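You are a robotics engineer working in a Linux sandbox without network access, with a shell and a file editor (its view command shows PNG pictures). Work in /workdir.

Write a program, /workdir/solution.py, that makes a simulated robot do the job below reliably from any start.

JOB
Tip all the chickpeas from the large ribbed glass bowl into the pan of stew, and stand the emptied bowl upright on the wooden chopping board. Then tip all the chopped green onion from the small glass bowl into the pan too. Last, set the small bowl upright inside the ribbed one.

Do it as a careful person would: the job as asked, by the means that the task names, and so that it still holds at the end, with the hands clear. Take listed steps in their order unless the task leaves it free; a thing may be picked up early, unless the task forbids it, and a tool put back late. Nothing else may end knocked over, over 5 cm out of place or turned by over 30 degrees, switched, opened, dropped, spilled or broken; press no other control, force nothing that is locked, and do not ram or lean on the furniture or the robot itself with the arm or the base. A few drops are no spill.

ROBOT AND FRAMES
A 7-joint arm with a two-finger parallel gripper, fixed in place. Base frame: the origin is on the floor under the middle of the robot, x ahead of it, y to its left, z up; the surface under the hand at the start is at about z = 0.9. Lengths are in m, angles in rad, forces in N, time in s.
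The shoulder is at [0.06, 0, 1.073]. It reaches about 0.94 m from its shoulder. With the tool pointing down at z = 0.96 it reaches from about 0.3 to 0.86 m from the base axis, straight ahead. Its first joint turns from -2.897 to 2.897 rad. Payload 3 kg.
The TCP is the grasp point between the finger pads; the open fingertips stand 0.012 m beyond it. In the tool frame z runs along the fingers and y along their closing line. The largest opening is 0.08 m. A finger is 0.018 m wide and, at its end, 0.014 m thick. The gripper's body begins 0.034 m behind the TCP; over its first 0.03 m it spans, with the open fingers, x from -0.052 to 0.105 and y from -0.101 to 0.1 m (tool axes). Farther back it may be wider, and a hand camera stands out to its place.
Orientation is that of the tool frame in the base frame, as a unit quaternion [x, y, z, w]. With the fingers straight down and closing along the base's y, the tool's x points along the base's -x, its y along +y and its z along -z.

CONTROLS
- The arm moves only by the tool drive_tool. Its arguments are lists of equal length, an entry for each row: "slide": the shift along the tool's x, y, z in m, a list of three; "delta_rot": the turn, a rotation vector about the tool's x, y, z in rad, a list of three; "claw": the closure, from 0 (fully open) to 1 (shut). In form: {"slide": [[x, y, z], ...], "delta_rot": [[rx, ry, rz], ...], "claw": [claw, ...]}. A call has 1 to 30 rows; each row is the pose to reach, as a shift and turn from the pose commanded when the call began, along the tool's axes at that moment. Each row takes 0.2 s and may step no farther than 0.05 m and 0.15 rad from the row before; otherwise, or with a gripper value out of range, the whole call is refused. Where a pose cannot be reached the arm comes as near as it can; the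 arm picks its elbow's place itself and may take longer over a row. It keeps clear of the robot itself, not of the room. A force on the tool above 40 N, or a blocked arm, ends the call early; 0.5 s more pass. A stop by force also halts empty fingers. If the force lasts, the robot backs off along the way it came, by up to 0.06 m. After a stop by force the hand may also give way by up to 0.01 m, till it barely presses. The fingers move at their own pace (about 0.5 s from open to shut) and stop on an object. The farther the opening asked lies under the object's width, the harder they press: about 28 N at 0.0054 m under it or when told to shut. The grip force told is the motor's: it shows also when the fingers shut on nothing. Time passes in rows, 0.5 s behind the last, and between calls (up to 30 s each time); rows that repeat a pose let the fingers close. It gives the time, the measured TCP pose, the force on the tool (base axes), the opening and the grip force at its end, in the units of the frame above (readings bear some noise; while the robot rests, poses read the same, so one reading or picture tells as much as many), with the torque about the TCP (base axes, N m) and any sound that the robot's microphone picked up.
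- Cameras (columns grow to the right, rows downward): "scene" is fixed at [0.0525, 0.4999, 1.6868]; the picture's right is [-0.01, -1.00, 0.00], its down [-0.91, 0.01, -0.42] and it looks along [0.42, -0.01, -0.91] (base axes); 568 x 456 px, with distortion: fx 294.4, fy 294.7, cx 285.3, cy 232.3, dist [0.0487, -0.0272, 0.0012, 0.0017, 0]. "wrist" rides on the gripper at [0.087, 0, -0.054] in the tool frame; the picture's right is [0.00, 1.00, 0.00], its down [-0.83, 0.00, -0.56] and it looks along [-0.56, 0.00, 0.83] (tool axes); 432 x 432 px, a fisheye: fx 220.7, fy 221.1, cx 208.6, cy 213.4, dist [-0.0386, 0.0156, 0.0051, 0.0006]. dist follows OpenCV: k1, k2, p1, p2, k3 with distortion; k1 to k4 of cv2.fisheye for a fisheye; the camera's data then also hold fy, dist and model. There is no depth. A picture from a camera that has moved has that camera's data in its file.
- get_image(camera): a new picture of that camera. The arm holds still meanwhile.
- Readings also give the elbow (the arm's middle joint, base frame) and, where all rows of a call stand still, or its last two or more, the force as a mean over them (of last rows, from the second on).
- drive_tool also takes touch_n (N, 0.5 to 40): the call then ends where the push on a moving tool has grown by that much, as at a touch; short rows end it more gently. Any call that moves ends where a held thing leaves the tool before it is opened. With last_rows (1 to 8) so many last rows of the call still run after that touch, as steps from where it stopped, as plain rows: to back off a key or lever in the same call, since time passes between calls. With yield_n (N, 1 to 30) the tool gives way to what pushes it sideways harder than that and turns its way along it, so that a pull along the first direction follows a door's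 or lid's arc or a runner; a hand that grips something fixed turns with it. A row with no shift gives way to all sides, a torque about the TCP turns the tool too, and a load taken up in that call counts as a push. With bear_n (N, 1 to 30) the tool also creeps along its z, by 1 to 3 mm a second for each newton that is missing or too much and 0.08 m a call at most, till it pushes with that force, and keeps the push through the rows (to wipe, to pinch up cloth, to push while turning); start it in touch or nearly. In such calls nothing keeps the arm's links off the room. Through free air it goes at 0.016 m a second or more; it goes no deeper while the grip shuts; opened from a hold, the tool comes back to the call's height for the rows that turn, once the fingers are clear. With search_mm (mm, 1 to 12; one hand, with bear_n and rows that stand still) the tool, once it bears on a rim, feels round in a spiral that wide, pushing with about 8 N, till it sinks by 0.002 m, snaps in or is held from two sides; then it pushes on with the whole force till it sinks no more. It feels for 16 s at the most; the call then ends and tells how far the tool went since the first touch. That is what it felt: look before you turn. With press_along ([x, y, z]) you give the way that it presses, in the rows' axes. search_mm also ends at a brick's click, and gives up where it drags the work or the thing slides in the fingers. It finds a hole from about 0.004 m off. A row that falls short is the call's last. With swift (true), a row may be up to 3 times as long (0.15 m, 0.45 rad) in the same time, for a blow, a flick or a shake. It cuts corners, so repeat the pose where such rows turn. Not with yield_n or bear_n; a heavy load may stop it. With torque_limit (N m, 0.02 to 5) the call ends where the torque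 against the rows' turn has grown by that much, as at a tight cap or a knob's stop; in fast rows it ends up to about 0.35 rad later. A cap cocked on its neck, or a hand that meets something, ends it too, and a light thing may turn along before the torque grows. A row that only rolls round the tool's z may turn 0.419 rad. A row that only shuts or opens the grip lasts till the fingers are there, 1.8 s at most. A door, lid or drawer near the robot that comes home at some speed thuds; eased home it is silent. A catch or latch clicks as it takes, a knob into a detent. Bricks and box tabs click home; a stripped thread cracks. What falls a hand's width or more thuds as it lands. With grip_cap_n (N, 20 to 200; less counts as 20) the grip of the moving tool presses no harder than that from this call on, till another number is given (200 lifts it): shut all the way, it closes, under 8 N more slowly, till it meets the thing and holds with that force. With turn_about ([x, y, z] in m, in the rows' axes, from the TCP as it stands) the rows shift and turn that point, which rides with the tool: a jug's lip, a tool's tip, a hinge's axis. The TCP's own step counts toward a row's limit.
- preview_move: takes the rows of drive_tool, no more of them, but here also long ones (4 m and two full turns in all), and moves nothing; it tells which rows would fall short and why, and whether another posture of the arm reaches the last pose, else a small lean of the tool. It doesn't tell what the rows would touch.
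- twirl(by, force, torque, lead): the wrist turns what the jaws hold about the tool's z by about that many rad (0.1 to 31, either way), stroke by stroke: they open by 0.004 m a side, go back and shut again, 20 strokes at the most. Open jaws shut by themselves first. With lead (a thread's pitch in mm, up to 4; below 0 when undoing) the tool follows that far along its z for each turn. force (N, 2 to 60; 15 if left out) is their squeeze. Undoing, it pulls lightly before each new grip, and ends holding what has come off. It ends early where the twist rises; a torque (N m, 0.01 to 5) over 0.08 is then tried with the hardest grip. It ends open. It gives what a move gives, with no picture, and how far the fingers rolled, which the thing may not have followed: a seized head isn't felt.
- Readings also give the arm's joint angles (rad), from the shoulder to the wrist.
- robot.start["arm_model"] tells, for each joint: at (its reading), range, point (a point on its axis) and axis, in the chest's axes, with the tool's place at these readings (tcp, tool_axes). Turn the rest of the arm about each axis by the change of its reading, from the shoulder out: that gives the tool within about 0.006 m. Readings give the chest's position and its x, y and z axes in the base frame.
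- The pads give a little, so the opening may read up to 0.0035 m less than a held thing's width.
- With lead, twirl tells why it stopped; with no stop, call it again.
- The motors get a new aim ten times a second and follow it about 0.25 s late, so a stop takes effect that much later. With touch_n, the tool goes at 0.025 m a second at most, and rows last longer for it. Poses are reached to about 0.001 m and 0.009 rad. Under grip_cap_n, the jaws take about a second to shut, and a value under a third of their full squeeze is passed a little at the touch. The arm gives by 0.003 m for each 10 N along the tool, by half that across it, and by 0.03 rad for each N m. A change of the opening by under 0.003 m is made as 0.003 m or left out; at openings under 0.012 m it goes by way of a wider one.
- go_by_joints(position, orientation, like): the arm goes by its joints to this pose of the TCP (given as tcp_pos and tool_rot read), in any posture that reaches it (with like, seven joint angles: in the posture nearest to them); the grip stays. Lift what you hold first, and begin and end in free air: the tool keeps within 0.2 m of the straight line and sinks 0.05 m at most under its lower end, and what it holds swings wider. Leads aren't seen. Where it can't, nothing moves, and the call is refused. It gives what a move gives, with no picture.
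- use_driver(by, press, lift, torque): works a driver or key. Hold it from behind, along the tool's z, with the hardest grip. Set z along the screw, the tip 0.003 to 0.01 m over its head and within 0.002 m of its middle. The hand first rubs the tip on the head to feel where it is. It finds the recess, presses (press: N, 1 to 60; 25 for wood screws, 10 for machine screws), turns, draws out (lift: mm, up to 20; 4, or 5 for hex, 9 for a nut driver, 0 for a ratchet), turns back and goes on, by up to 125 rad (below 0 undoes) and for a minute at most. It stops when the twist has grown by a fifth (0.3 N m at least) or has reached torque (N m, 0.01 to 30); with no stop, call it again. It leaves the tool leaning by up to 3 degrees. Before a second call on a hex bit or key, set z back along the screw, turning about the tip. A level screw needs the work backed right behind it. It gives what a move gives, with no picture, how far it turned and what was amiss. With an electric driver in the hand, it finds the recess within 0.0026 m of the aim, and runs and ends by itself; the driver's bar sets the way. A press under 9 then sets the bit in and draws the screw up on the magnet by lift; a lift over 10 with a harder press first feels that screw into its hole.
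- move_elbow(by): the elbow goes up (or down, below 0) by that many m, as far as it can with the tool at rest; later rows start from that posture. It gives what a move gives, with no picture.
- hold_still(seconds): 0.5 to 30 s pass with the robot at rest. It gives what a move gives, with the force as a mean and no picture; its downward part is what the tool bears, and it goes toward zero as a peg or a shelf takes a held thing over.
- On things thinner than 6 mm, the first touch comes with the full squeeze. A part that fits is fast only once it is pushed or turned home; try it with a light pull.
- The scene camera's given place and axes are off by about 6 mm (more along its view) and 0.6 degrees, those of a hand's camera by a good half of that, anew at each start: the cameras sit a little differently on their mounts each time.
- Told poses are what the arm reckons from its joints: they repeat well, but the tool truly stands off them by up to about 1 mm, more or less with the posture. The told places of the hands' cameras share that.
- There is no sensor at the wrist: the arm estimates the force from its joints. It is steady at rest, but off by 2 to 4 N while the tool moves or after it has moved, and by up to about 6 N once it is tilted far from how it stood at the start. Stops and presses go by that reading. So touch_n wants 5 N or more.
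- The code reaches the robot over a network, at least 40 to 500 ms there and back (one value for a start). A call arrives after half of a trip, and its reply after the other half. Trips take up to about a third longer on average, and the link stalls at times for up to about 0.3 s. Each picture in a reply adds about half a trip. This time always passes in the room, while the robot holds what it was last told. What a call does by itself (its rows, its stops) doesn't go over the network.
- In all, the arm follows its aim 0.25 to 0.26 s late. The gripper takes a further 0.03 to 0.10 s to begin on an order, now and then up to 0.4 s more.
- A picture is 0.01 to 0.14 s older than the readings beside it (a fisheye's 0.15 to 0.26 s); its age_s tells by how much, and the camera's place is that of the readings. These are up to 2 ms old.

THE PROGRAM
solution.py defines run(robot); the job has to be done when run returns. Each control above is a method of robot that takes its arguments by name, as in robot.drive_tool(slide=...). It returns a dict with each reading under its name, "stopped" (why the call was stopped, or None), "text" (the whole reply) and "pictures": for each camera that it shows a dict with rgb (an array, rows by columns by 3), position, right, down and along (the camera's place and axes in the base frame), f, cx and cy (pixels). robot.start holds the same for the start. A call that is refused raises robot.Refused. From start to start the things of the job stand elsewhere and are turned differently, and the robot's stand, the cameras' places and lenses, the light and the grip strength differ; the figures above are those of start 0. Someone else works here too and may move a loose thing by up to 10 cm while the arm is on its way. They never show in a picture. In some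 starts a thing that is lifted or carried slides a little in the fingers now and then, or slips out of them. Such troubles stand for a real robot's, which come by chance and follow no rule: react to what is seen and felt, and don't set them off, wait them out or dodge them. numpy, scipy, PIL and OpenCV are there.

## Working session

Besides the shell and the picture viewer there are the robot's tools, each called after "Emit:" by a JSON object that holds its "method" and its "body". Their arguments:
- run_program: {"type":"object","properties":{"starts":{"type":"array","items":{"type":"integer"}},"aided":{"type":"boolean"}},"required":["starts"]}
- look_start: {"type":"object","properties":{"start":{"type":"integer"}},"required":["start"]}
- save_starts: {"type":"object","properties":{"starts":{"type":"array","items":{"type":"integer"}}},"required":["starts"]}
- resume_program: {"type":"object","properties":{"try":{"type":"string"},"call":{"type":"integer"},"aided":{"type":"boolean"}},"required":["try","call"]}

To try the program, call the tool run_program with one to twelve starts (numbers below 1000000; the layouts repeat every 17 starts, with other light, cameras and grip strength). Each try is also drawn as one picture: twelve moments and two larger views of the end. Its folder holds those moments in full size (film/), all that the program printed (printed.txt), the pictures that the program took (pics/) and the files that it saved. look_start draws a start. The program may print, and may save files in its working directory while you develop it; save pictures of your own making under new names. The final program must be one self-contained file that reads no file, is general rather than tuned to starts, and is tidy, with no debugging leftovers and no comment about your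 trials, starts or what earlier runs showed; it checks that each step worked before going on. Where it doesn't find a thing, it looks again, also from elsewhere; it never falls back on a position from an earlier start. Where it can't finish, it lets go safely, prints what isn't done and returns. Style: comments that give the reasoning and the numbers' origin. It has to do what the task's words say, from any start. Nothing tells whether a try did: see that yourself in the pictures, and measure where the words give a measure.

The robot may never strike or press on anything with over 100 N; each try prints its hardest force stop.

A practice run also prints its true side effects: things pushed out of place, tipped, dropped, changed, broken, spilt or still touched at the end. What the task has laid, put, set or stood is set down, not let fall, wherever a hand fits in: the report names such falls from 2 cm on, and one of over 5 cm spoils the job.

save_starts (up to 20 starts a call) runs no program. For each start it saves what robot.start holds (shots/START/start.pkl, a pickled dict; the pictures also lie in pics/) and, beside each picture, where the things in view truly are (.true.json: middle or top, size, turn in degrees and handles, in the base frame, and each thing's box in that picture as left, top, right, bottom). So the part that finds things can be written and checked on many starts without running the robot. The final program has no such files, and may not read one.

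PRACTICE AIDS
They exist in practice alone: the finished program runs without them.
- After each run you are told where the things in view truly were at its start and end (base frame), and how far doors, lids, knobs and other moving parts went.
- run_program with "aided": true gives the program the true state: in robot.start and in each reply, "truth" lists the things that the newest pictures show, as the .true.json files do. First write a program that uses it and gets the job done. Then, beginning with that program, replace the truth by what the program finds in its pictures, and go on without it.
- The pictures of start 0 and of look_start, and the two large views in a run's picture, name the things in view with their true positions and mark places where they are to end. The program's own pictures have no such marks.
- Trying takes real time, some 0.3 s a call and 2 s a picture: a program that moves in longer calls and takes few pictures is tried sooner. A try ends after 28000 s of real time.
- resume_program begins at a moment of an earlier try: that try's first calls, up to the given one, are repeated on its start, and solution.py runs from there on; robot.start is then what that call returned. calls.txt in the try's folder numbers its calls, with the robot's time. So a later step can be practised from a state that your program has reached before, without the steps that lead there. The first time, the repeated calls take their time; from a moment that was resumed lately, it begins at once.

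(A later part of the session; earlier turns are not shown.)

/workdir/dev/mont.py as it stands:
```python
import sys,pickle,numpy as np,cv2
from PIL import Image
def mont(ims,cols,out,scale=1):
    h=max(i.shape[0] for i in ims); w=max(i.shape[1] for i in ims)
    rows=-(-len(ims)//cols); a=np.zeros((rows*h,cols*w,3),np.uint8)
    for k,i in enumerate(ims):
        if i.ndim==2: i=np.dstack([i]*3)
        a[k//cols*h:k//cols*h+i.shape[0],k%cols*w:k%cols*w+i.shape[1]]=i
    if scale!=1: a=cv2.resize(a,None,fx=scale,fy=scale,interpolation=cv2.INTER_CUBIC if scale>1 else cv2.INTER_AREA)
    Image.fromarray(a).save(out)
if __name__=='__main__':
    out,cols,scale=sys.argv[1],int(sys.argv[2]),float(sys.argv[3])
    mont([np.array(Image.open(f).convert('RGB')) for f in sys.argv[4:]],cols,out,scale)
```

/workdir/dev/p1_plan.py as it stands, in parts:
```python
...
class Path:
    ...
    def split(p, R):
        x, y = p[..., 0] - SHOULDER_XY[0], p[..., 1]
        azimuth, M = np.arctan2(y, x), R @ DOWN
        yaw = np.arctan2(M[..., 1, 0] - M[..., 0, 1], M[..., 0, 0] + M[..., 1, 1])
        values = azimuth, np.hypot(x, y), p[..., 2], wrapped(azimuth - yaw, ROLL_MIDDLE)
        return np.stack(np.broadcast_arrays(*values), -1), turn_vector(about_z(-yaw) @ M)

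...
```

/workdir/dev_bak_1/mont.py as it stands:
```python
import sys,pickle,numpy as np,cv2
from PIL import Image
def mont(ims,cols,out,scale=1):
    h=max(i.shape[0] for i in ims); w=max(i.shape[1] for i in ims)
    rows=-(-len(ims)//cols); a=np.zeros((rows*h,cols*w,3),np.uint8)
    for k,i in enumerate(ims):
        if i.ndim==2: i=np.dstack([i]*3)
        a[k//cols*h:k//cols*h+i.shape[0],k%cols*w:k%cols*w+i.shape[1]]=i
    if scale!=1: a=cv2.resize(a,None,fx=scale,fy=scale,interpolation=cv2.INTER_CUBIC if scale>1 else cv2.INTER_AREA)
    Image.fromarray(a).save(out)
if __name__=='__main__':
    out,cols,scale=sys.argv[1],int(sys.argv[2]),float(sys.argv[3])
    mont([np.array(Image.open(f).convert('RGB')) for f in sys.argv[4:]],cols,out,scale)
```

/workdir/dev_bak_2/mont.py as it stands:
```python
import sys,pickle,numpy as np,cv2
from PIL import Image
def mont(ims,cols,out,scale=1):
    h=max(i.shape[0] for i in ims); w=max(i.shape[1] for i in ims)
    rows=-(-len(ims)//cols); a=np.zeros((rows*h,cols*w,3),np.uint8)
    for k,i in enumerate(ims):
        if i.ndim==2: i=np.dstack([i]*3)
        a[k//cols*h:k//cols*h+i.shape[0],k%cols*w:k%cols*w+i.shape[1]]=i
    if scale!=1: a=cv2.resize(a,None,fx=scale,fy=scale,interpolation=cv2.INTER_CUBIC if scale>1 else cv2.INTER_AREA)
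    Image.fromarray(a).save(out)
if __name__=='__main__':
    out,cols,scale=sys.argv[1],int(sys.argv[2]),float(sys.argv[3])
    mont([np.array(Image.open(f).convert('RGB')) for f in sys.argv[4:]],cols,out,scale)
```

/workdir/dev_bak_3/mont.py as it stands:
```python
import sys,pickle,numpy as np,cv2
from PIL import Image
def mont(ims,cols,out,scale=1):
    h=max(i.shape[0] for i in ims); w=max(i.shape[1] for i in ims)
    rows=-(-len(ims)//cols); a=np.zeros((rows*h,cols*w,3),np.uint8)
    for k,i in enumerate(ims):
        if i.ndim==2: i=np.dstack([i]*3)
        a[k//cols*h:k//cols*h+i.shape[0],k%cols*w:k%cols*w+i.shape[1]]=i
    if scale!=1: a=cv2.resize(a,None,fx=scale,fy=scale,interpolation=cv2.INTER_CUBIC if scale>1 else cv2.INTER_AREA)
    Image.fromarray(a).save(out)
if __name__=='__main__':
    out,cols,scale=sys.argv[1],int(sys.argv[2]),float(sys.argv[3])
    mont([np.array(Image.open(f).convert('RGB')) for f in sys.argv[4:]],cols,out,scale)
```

View /tmp/z135.png

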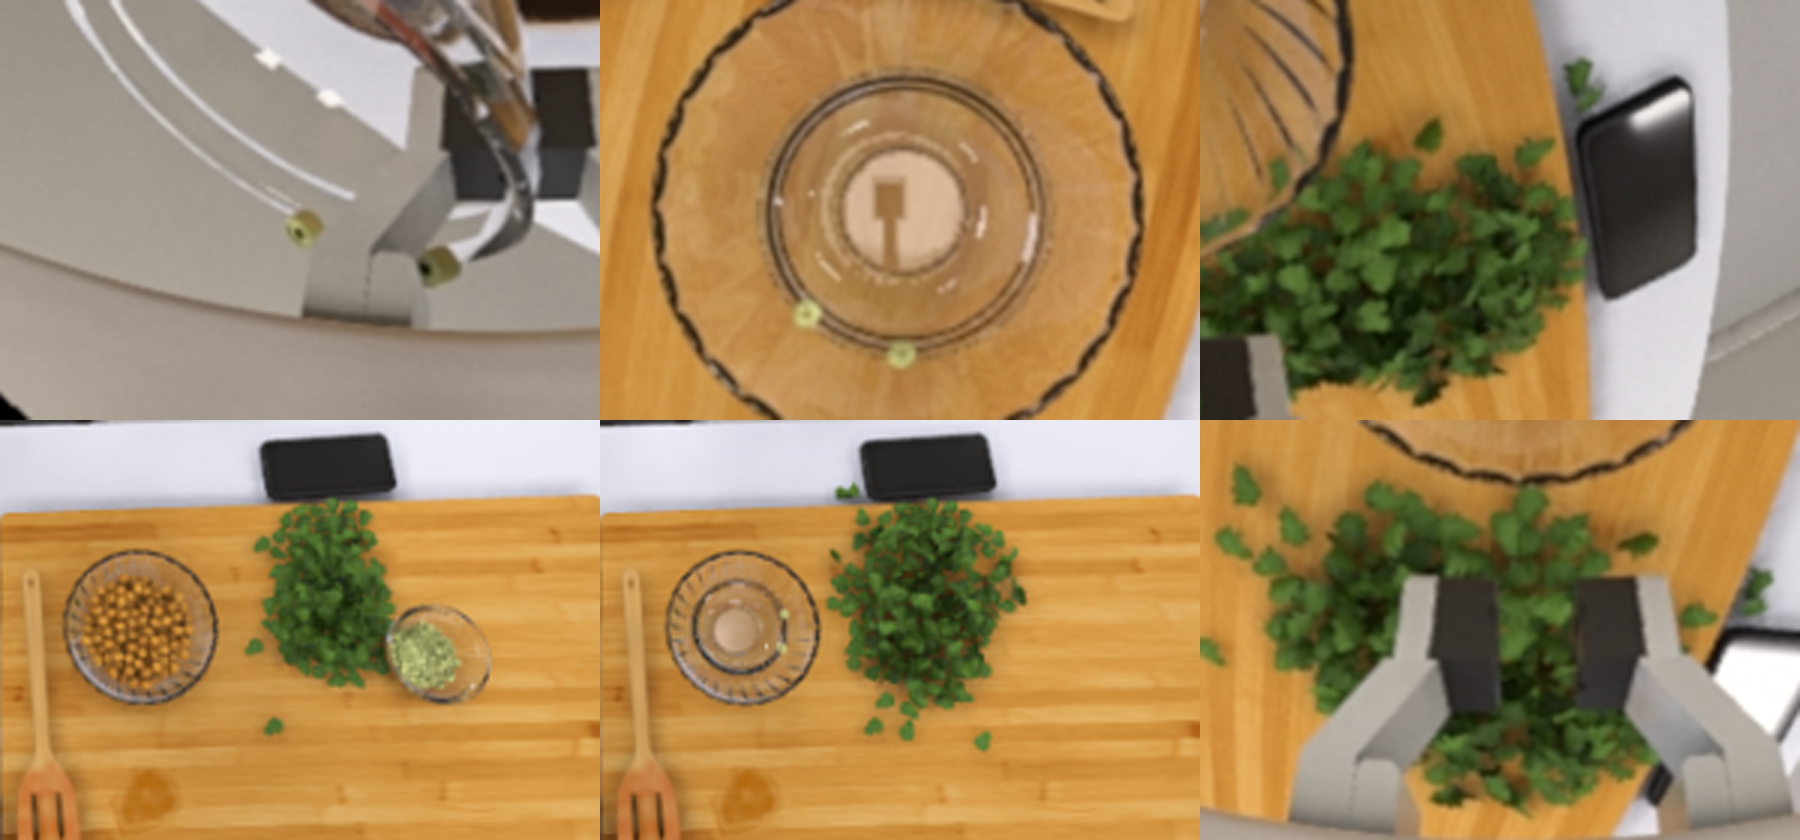

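View /tmp/endsA.png

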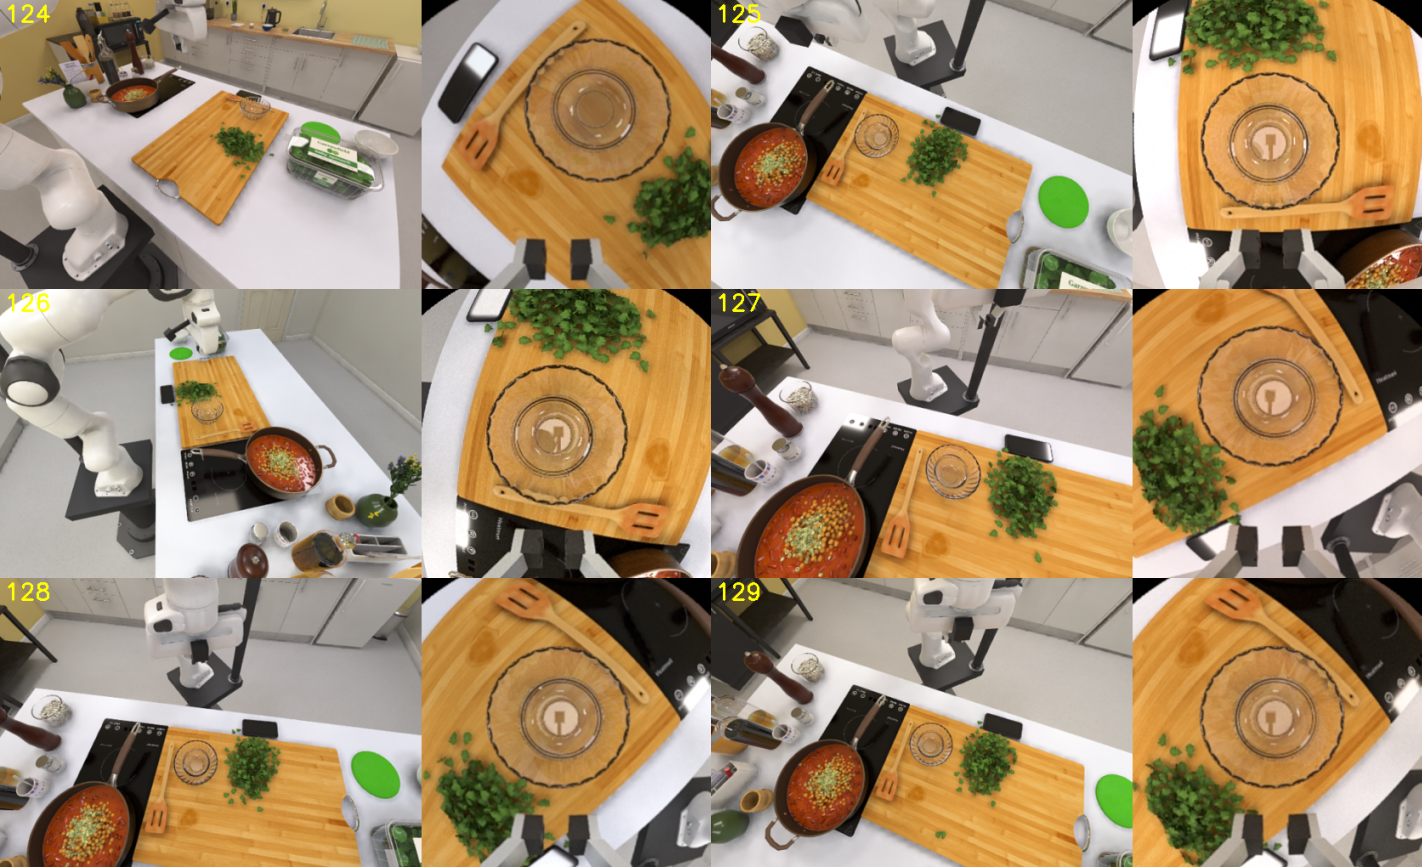

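View /tmp/endsB.png

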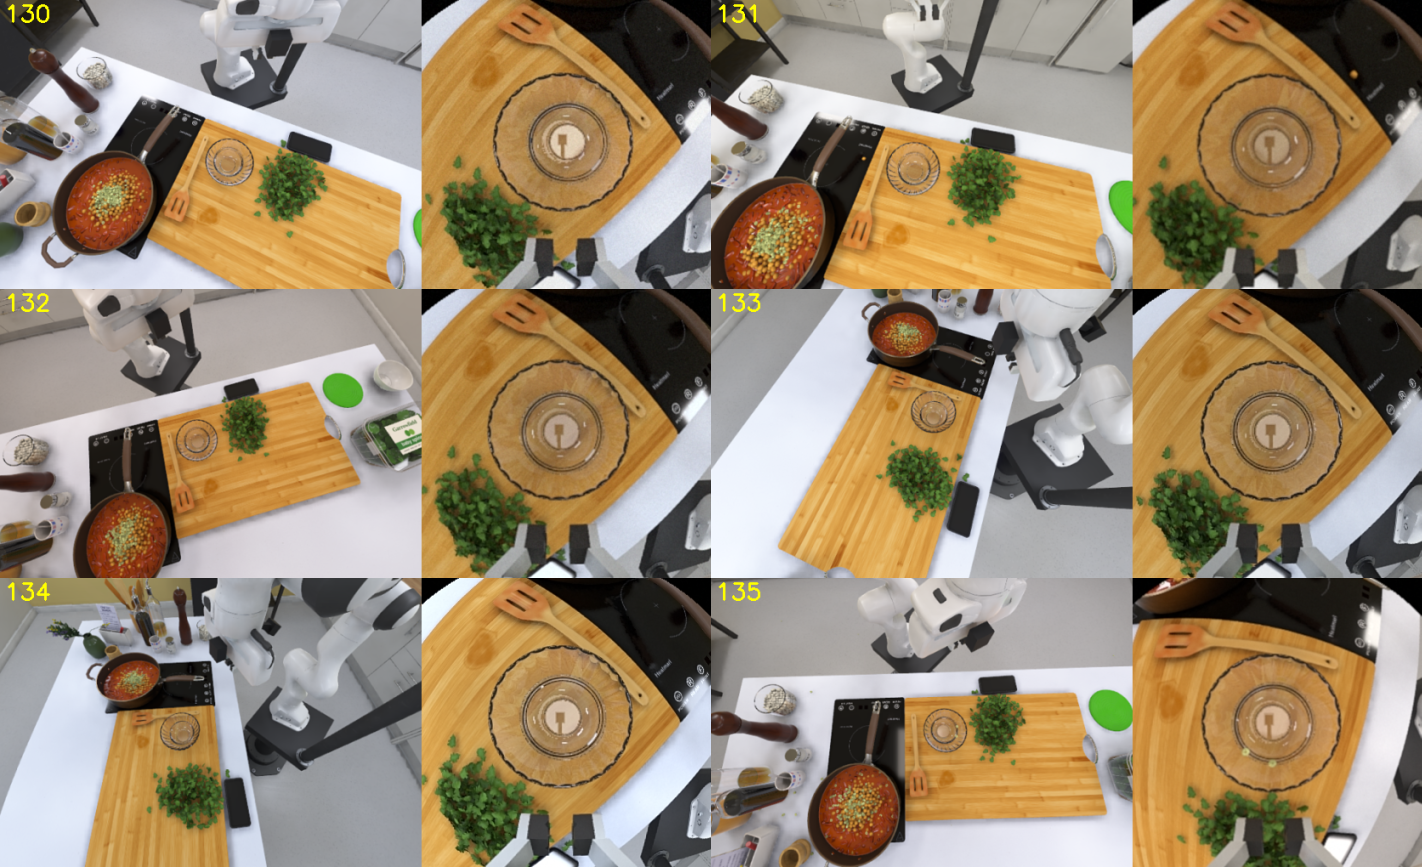

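```bash
cd /workdir && python3 - <<'E'
import cv2,numpy as np,glob
d='runs/062_start135'
fs=sorted(glob.glob(d+'/film/*'))
T=[]
for k in (8,9,10,11):
    x=cv2.imread(fs[k])[170:456,0:290]
    x=cv2.resize(x,None,fx=2.6,fy=2.6,interpolation=cv2.INTER_CUBIC); cv2.putText(x,fs[k].split('/')[-1],(5,25),0,.9,(0,255,255),2); T.append(x)
cv2.imwrite('/tmp/z135b.png',np.vstack([np.hstack(T[:2]),np.hstack(T[2:])]))
E
python3 dev/mont.py /tmp/m131.png 4 0.9 $(ls runs/062_start131/pics/*wrist.png | sed -n 5,16p); cat dev/slides.py; cat dev/build.sh; cat dev/spy.py | head -60
```

```text
import sys,pickle,numpy as np
from scipy.spatial.transform import Rotation
for d in sys.argv[1:]:
    print(d); prev=None
    for n,name,r in pickle.load(open(d+'/log.pkl','rb')):
        if 'tcp_pos' not in r or r['finger_force']<10: prev=None; continue
        p=np.array(r['tcp_pos']); R=Rotation.from_quat(r['tool_rot']).as_matrix()
        for x in r.get('truth',[]):
            if 'glass bowl' in x['name']:
                loc=(np.array(x['centre'])-p)@R
                if np.linalg.norm(loc)<(.1 if x['name'][0]=='r' else .065):
                    if prev is None or np.linalg.norm(loc-prev)>.0022:
                        print('  ',n,name[:5],r['time_s'],x['name'][:3],np.round(loc*1e3,1),'tilt',x['tilt'],'z',p[2],r['opening'],r['finger_force'])
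                        prev=loc
                    break
#!/bin/bash
cd /workdir; cat dev/p0_head.py dev/p1_plan.py dev/p2_arm.py dev/p3_see.py dev/p4_job.py "$@" > solution.py; python -m py_compile solution.py && wc -l solution.py

import pickle as _pk
class Spy:
    """Development only: logs every call, and what truly moves."""
    def __init__(s,robot):
        s.r=robot; s.start=robot.start; s.Refused=robot.Refused; s.n=0; s.pos={}; s.inhand=None; s.last=robot.start; s.log=[]
        s.see(robot.start,'start')
    def see(s,r,name):
        if 'tcp_pos' in r: s.last=r
        l=s.last; p=np.array(l['tcp_pos']); R=Rotation.from_quat(l['tool_rot']).as_matrix()
        s.log.append((s.n,name,{k:v for k,v in r.items() if k!='pictures'}))
        for k in r:
            if 'sound' in k or 'heard' in k or 'out of reach' in k: print('  #',s.n,l['time_s'],k[:12],r[k],l['joint angles'] if 'reach' in k else '')
        if name=='preview_move' and 'would fall' in r['text']: print('  #',s.n,'PREVIEW',r['text'].split('(',1)[1][:70])
        if r.get('stopped') and 'as much as was asked' not in r['stopped']: print('  #',s.n,'STOP',r['stopped'][:150])
        if r.get('pictures') and name!='start':
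            d=dict(r); d['reading']={k:v for k,v in l.items() if k!='pictures'}; _pk.dump(d,open(f'img{s.n:03d}.pkl','wb'))
        held=l['finger_force']>10 and l['opening']>.001
        for x in r.get('truth',[]):
            if 'centre' not in x or 'moves' in x: continue
            c=np.array(x['centre']); nm=x['name']; loc=(c-p)@R
            if 'glass bowl' in nm and held and (np.linalg.norm(loc)<.1 or s.inhand and s.inhand[0]==nm) and not (s.inhand and s.inhand[0]!=nm):
                if s.inhand is None or np.linalg.norm(loc-s.inhand[1])>.0045:
                    if s.inhand: print('  #',s.n,l['time_s'],'SLID',nm[:6],np.round((loc-s.inhand[1])*1e3),'tilt',x['tilt'],'z',c[2],'open',l['opening'])
                    s.inhand=(nm,loc)
                s.pos.pop(nm,None); continue
            if nm in s.pos and np.linalg.norm(c-s.pos[nm])>.011:
                print('  #',s.n,l['time_s'],'MOVED',nm,np.round(c-s.pos[nm],3),'tilt',x.get('tilt'),'tcp dist %.2f'%np.linalg.norm(c-p))
                s.pos[nm]=c
            s.pos.setdefault(nm,c)
        if not held or l['opening']<.001: s.inhand=None
    def __getattr__(s,name):
        def f(**k):
            s.n+=1; r=getattr(s.r,name)(**k); s.see(r,name); return r
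        return f
_sd=seen_drift
def seen_drift(view,hold):
    d,m=_sd(view,hold)
    if not hold.drift.any() and (abs(d[2])>.006 or m<.45): print('  # first drift',hold.bowl.name,np.round([*np.degrees(d[:2]),d[2]*1e3]),'%.2f'%m)
    return d,m
_fs=find_stew
def find_stew(view):
    c,sh=_fs(view)
    if view.covered.any():
        t=[x for x in _spy[0].log[-1][2].get('truth',[]) if x['name']=='saute pan']
        print('  # stew share %.2f'%sh,np.round(c[:2],3))
    return c,sh
_pg=plan_grasp
def plan_grasp(*a):
    h,g=_pg(*a)
    if h.lean_back<LEAN_BACK: print('  # level carry',h.bowl.name)
    return h,g
_spy=[None]
_run=run
def run(robot):
    spy=_spy[0]=Spy(robot)
    try: _run(spy)
    finally: _pk.dump(spy.log,open('log.pkl','wb'))
```

View /tmp/z135b.png

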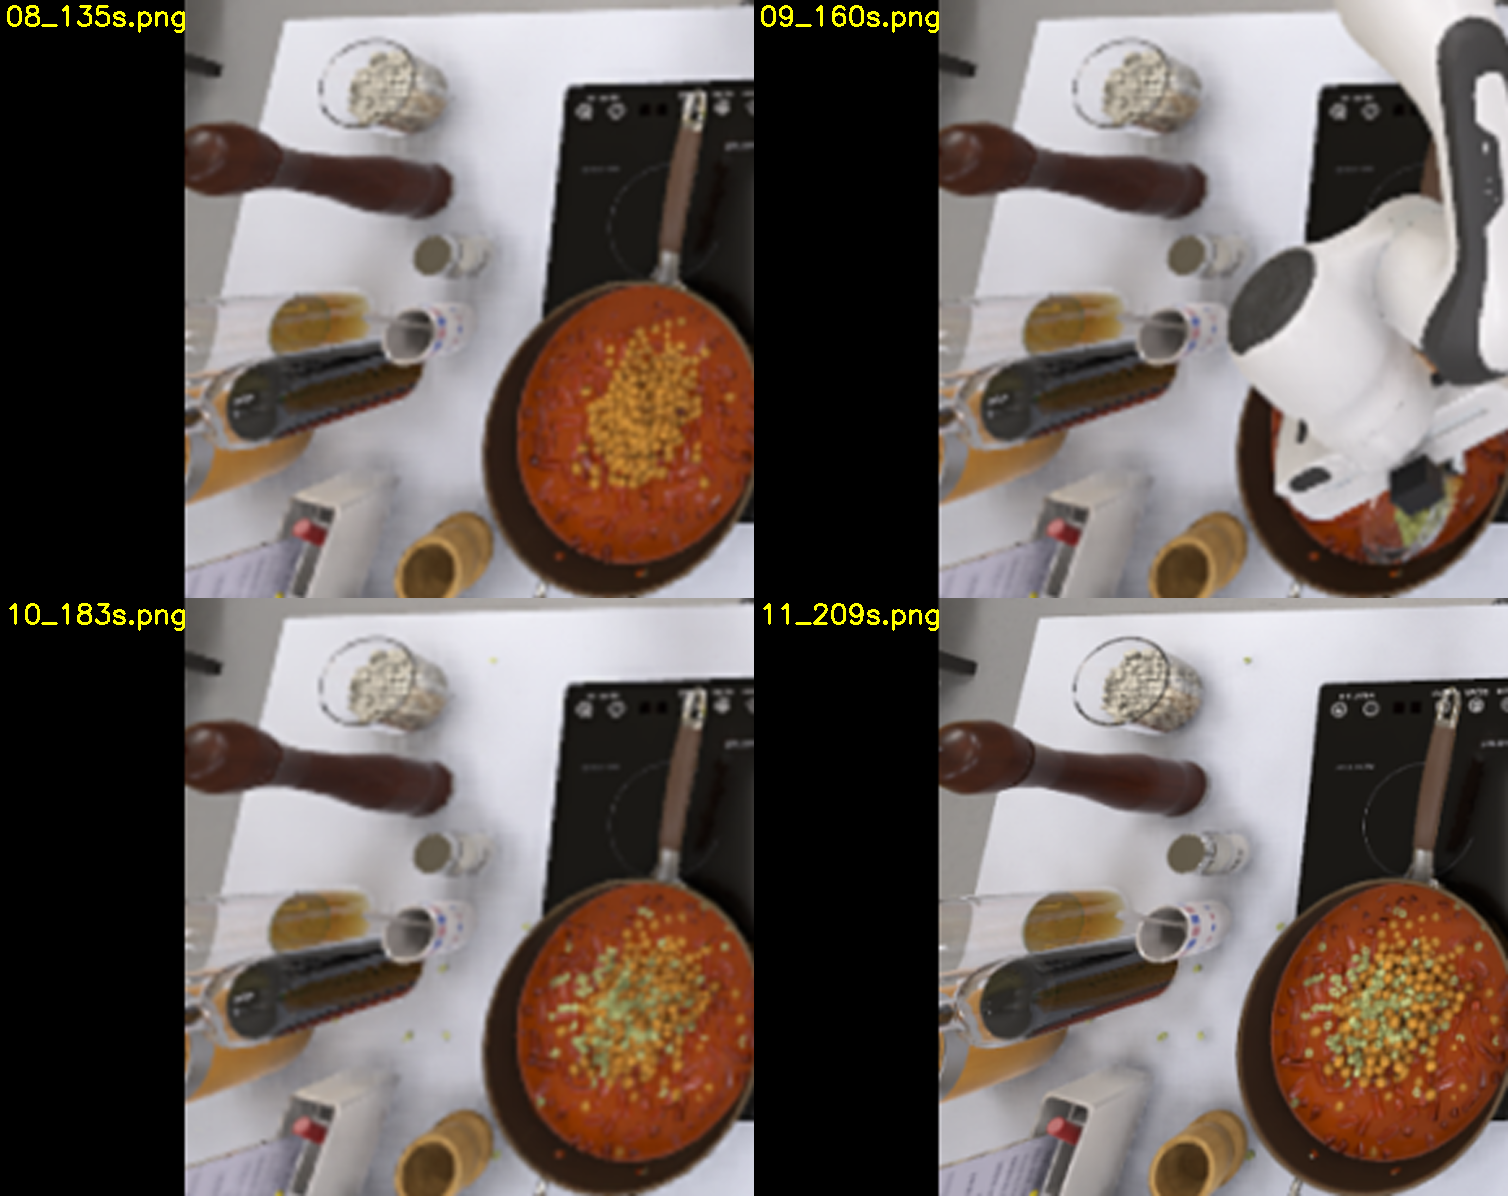

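View /tmp/m131.png

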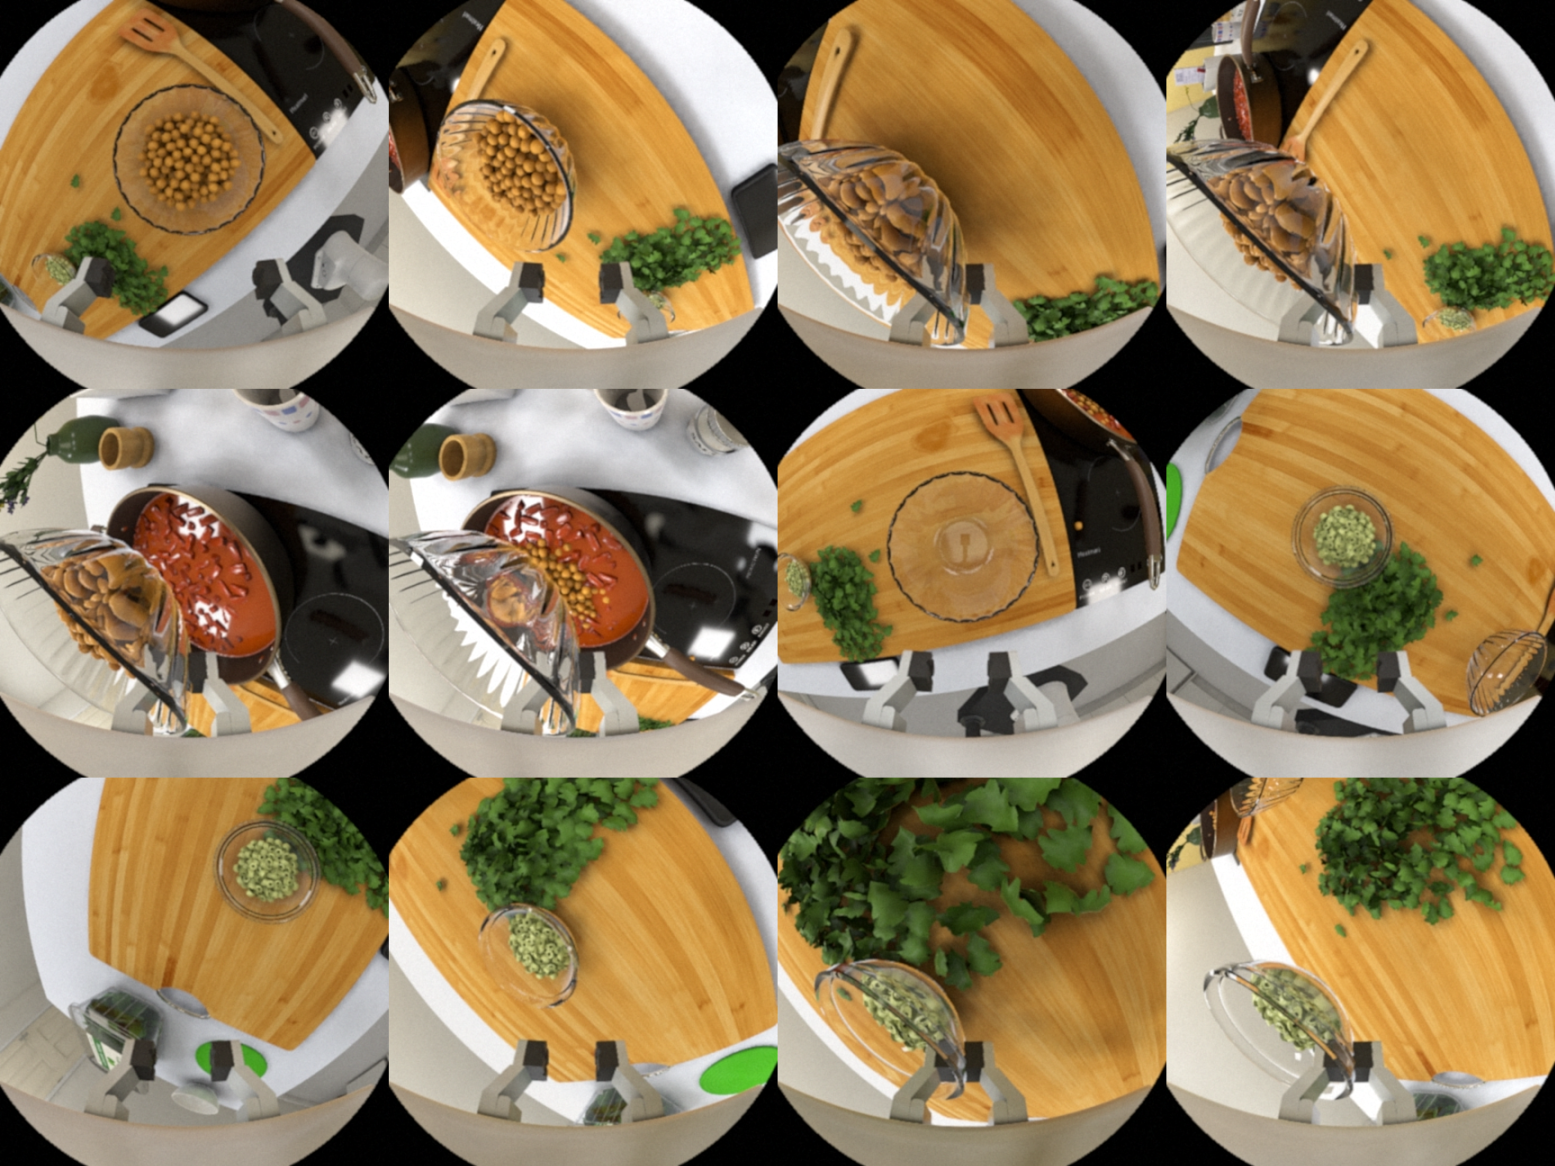

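```bash
cd /workdir && cat dev/exp_res2.py; sed -n 1,62p runs/062_start135/calls.txt | tr '\n' ';'; echo; cat runs/062_start135/pics/103_wrist.json; cat runs/062_start135/pics/112_wrist.json; python3 - <<'E'
import cv2,numpy as np
d='runs/062_start135/pics/'
T=[cv2.resize(cv2.imread(d+n+'_wrist.png')[170:380,30:250],None,fx=2.5,fy=2.5,interpolation=cv2.INTER_CUBIC) for n in ('092','097','103','112','117')]
T.append(T[0]*0)
cv2.imwrite('/tmp/h135.png',np.vstack([np.hstack(T[:3]),np.hstack(T[3:])]))
E
```

```text
def run(robot):
    class K:
        def __init__(s,*a): pass
    global Kinematics; Kinematics=K
    arm=Arm(robot); arm.reading=robot.start; arm.claw=1
    p,R=arm.pose; hold=Hold(RIBBED,1 if R[2,1]<0 else -1,np.radians(LEAN))
    lift=lift_off(hold,arm.pose)
    def rep():
        p,R=arm.pose; t=[x for x in arm.reading['truth'] if x['name']=='ribbed glass bowl']
        if t: print(arm.reading['time_s'],np.round((np.array(t[0]['centre'])-p)@R*1e3),'tilt',t[0]['tilt'],'open',arm.reading['opening'],arm.reading['finger_force'],arm.reading['stopped'])
    arm.go(lift[:4],.004,.05); rep(); arm.go(lift[4:],.012); rep(); arm.wait(.5); robot.get_image(camera='wrist')
1 1.2 s drive_tool;2 2.7 s hold_still;3 3.6 s drive_tool;4 6.4 s go_by_joints;5 7.6 s hold_still;6 7.8 s get_image;7 11.4 s go_by_joints;8 12.6 s hold_still;9 12.8 s get_image;10 16.2 s go_by_joints;11 17.4 s hold_still;12 17.6 s get_image;13 19.2 s preview_move;14 22.3 s drive_tool;15 23.5 s hold_still;16 23.7 s get_image;17 24.4 s preview_move;18 29.5 s drive_tool;19 30.7 s hold_still;20 30.9 s get_image;21 33.3 s preview_move;22 38.4 s drive_tool;23 39.6 s hold_still;24 39.8 s get_image;25 44.6 s drive_tool;26 45.7 s drive_tool;27 46.9 s hold_still;28 47.1 s get_image;29 50.0 s drive_tool;30 52.9 s drive_tool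;31 54.1 s hold_still;32 54.3 s get_image;33 55.0 s preview_move;34 60.7 s drive_tool;35 61.9 s hold_still;36 62.1 s get_image;37 66.5 s drive_tool;38 73.1 s drive_tool;39 75.6 s drive_tool;40 77.3 s hold_still;41 82.2 s drive_tool;42 83.4 s hold_still;43 83.6 s get_image;44 84.0 s preview_move;45 88.5 s drive_tool;46 94.4 s drive_tool;47 97.7 s drive_tool;48 98.9 s drive_tool;49 100.0 s drive_tool;50 102.0 s drive_tool;51 102.3 s preview_move;52 106.0 s drive_tool;53 107.2 s hold_still;54 107.4 s get_image;55 107.9 s preview_move;56 111.0 s drive_tool;57 112.2 s hold_still;58 112.4 s get_image;59 112.9 s preview_move;60 119.6 s drive_tool;61 122.3 s drive_tool;62 123.5 s hold_still;
{"position": [0.5659, 0.4565, 1.1189], "right": [-0.7369, 0.1914, -0.6483], "down": [-0.1409, 0.8946, 0.4243], "along": [0.6611, 0.404, -0.6323], "f": 220.7, "cx": 208.6, "cy": 213.4, "fy": 221.1, "dist": [-0.0386, 0.0156, 0.0051, 0.0006], "model": "fisheye", "age_s": 0.257}{"position": [0.592, 0.4482, 1.1379], "right": [-0.9093, 0.2375, -0.3417], "down": [0.0243, 0.85, 0.5262], "along": [0.4154, 0.4702, -0.7787], "f": 220.7, "cx": 208.6, "cy": 213.4, "fy": 221.1, "dist": [-0.0386, 0.0156, 0.0051, 0.0006], "model": "fisheye", "age_s": 0.231}
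```

View /tmp/h135.png

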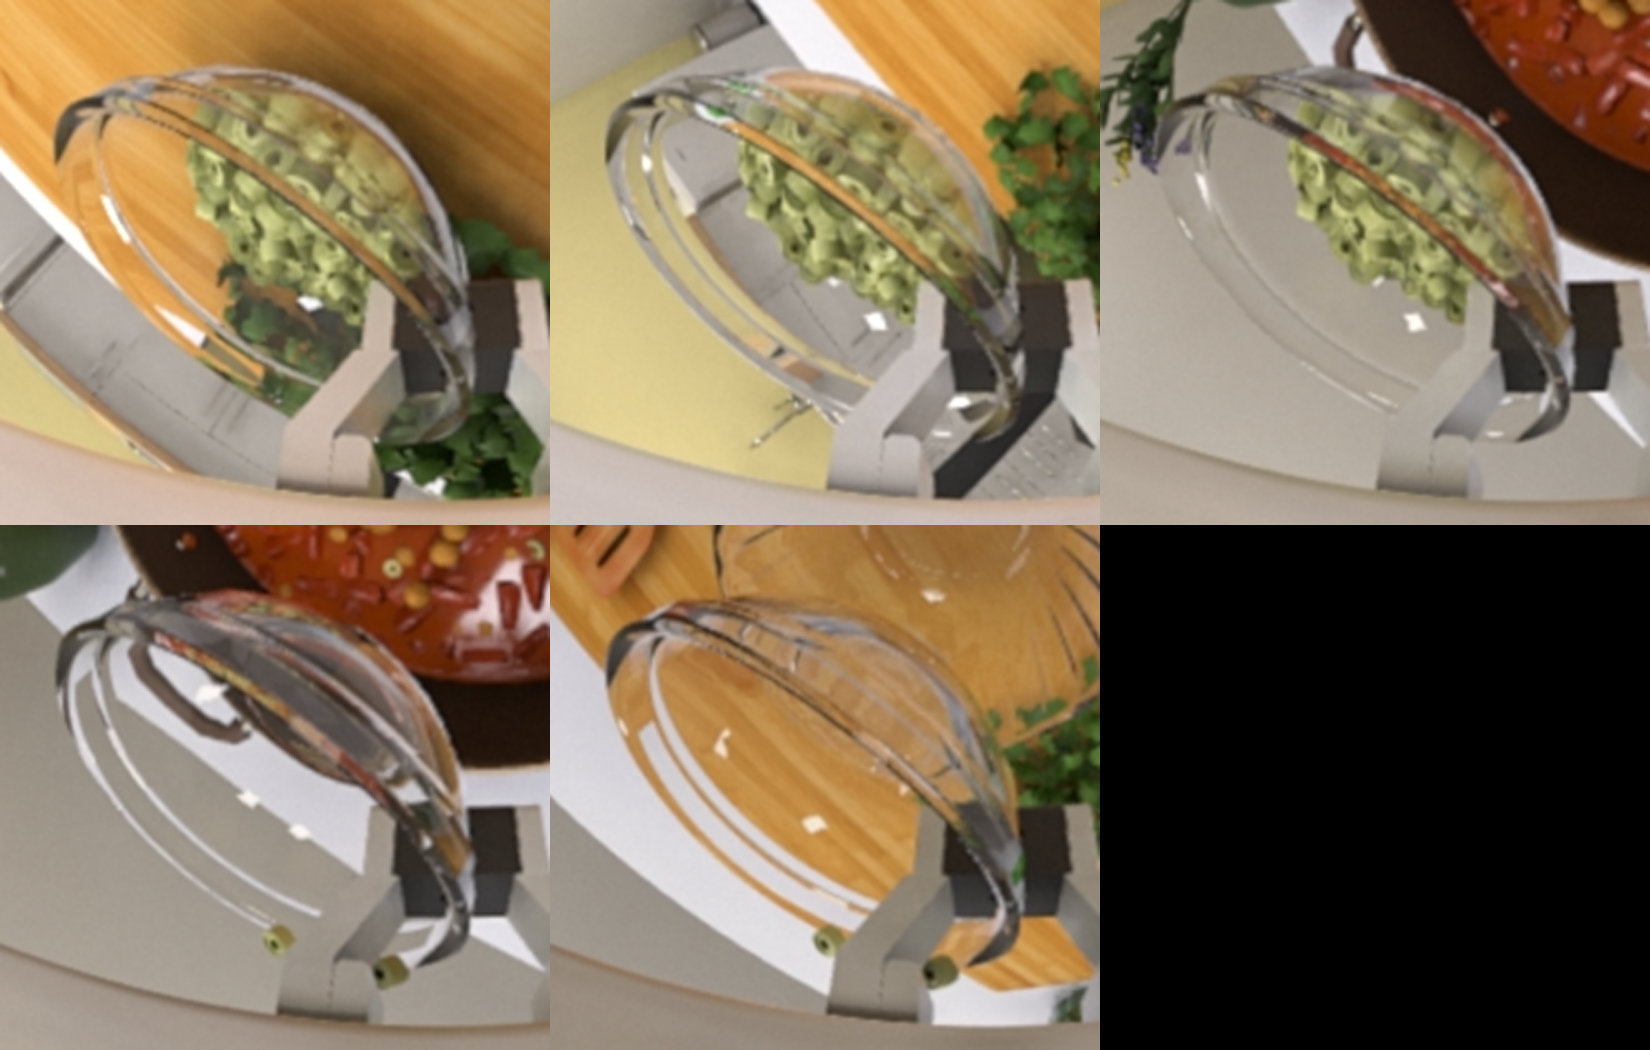

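```bash
cd /workdir && cat > solution.py <<'E'
import numpy as np
from scipy.spatial.transform import Rotation
def run(robot):
    s=robot.start
    print(s['time_s'],s['tcp_pos'],np.round(Rotation.from_quat(s['tool_rot']).as_matrix(),2).tolist(),s['opening'],s['force'],s['joint angles'])
    print([ (x['name'],x.get('centre'),x.get('tilt')) for x in s.get('truth',[]) if 'bowl' in x['name'] or 'pan' in x['name']])
    robot.get_image(camera='wrist'); robot.get_image(camera='scene')
    robot.hold_still(seconds=1)
    robot.get_image(camera='wrist'); robot.get_image(camera='scene')
E
```

```text
(no output)
```

Emit:
{"method": "resume_program", "body": {"try": "runs/062_start135", "call": 82, "aided": true}}

```text
start 135: the program ran to its end; ended at 170 s after 5 calls; force stops 0; side effects: onion bowl tipped; onion bowl is still touched; picture: runs/063_start135/film.png
truly, at the start (base frame, m): ribbed glass bowl middle [0.281, 0.497, 0.963], turned -35.0 degrees; saute pan middle [0.612, 0.407, 0.966], turned -146.0 degrees; bamboo chopping board middle [0.179, 0.71, 0.911], turned -45.0 degrees; small glass bowl middle [0.082, 0.744, 0.946], turned -45.0 degrees; chickpea bowl top [0.281, 0.497, 0.928], turned -35.0 degrees; phone middle [-0.043, 0.535, 0.905], turned -43.0 degrees
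truly, at the end (base frame, m): ribbed glass bowl middle [0.28, 0.499, 0.963], turned -65.0 degrees; saute pan middle [0.612, 0.407, 0.966], turned -146.0 degrees; bamboo chopping board middle [0.179, 0.71, 0.911], turned -45.0 degrees; small glass bowl middle [0.68, 0.489, 1.124], turned -157.0 degrees; chickpea bowl top [0.28, 0.499, 0.928], turned -65.0 degrees; slotted wooden spatula middle [0.41, 0.473, 0.929], turned 48.0 degrees; balsamic vinegar bottle stopper middle [0.863, 0.191, 1.193], turned -45.0 degrees; patterned cup middle [0.787, 0.208, 0.942], turned -45.0 degrees; teaspoon middle [0.789, 0.19, 0.962], turned -84.0 degrees; wooden mortar middle [0.925, 0.405, 0.931], turned -45.0 degrees; balsamic vinegar bottle middle [0.865, 0.192, 1.041], turned -45.0 degrees; silk flower bunch middle [0.981, 0.454, 1.044], turned -30.0 degrees; marker cap middle [0.957, 0.296, 1.002], turned -150.0 degrees; rear zone key middle [0.363, 0.248, 0.904], slid to -0.0 (shut 0.0, open 0.002); green vase middle [1.02, 0.448, 0.966], turned -45.0 degrees; hob power key middle [0.331, 0.28, 0.904], slid to -0.0 (shut 0.0, open 0.002)
truly, parts that move: pepper mill head turns from 0 (shut) to 360 (open) degrees: -0 at the start, -0 to -0 on the way, -0 at the end; hob power key slides from 0 (shut) to 2 (open) mm: -0 at the start, -0 to -0 on the way, -0 at the end; rear zone key slides from 0 (shut) to 2 (open) mm: -0 at the start, -0 to -0 on the way, -0 at the end; minus key slides from 0 (shut) to 2 (open) mm: -0 at the start, -0 to -0 on the way, -0 at the end; plus key slides from 0 (shut) to 2 (open) mm: -0 at the start, -0 to -0 on the way, -0 at the end; top tool cabinet drawer slides from 0 (shut) to 475 (open) mm: 0 at the start, 0 to 0 on the way, 0 at the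 end
166.8 [0.6403, 0.467, 1.1391] [[-0.4, -0.89, 0.19], [0.14, 0.14, 0.98], [-0.9, 0.42, 0.07]] 0.0037 [-0.4, 2.7, -2.1] [0.316, 0.37, 0.232, 1.817, 2.042, 1.004, -1.939]
[('ribbed glass bowl', [0.28, 0.499, 0.963], 0), ('saute pan', [0.612, 0.407, 0.966], 0), ('small glass bowl', [0.68, 0.489, 1.124], 102), ('chickpea bowl', None, None)]
```

Emit:
{"method": "resume_program", "body": {"try": "runs/062_start135", "call": 84, "aided": true}}

```text
start 135: the program ran to its end; ended at 174 s after 5 calls; force stops 0; side effects: onion bowl tipped; onion bowl is still touched; picture: runs/064_start135/film.png
truly, at the start (base frame, m): ribbed glass bowl middle [0.281, 0.497, 0.963], turned -35.0 degrees; saute pan middle [0.612, 0.407, 0.966], turned -146.0 degrees; bamboo chopping board middle [0.179, 0.71, 0.911], turned -45.0 degrees; small glass bowl middle [0.082, 0.744, 0.946], turned -45.0 degrees; chickpea bowl top [0.281, 0.497, 0.928], turned -35.0 degrees; phone middle [-0.043, 0.535, 0.905], turned -43.0 degrees
truly, at the end (base frame, m): ribbed glass bowl middle [0.28, 0.499, 0.963], turned -65.0 degrees; saute pan middle [0.612, 0.407, 0.966], turned -146.0 degrees; bamboo chopping board middle [0.179, 0.71, 0.911], turned -45.0 degrees; small glass bowl middle [0.682, 0.468, 1.183], turned -138.0 degrees; chickpea bowl top [0.28, 0.499, 0.928], turned -65.0 degrees; balsamic vinegar bottle stopper middle [0.863, 0.191, 1.193], turned -45.0 degrees; slotted wooden spatula middle [0.41, 0.473, 0.929], turned 48.0 degrees; lid middle [0.714, 0.16, 0.986], turned -165.0 degrees; teaspoon middle [0.789, 0.19, 0.962], turned -84.0 degrees; patterned cup middle [0.787, 0.208, 0.942], turned -45.0 degrees; balsamic vinegar bottle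 middle [0.865, 0.192, 1.041], turned -45.0 degrees; salt jar middle [0.714, 0.16, 0.945], turned -165.0 degrees; wooden mortar middle [0.925, 0.405, 0.931], turned -45.0 degrees; marker cap middle [0.957, 0.296, 1.002], turned -150.0 degrees; silk flower bunch middle [0.981, 0.454, 1.044], turned -30.0 degrees; pepper mill head middle [0.711, 0.043, 1.177], turned to -0.0 degrees (shut 0.0, open 360.0)
truly, parts that move: pepper mill head turns from 0 (shut) to 360 (open) degrees: -0 at the start, -0 to -0 on the way, -0 at the end
171.5 [0.6429, 0.4424, 1.1913] [[-0.44, -0.88, 0.2], [0.43, -0.02, 0.9], [-0.79, 0.48, 0.39]] 0.0037 [-0.6, 3.0, -1.9] [0.223, 0.358, 0.272, 1.871, 2.257, 1.288, -1.944]
[('ribbed glass bowl', [0.28, 0.499, 0.963], 0), ('saute pan', [0.612, 0.407, 0.966], 0), ('small glass bowl', [0.682, 0.468, 1.183], 121), ('chickpea bowl', None, None)]
```

```bash
cd /workdir && ls runs/063_start135/pics runs/064_start135/pics | tail -30; python3 dev/mont.py /tmp/r135.png 2 1.5 $(ls runs/063_start135/pics/*.png | tail -2) $(ls runs/064_start135/pics/*.png | tail -2)
```

```text
runs/063_start135/pics:
107_wrist.json
107_wrist.png
108_scene.json
108_scene.png
110_wrist.json
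110_wrist.png
111_scene.json
111_scene.png

runs/064_start135/pics:
111_wrist.json
111_wrist.png
112_scene.json
112_scene.png
114_wrist.json
114_wrist.png
115_scene.json
115_scene.png
```

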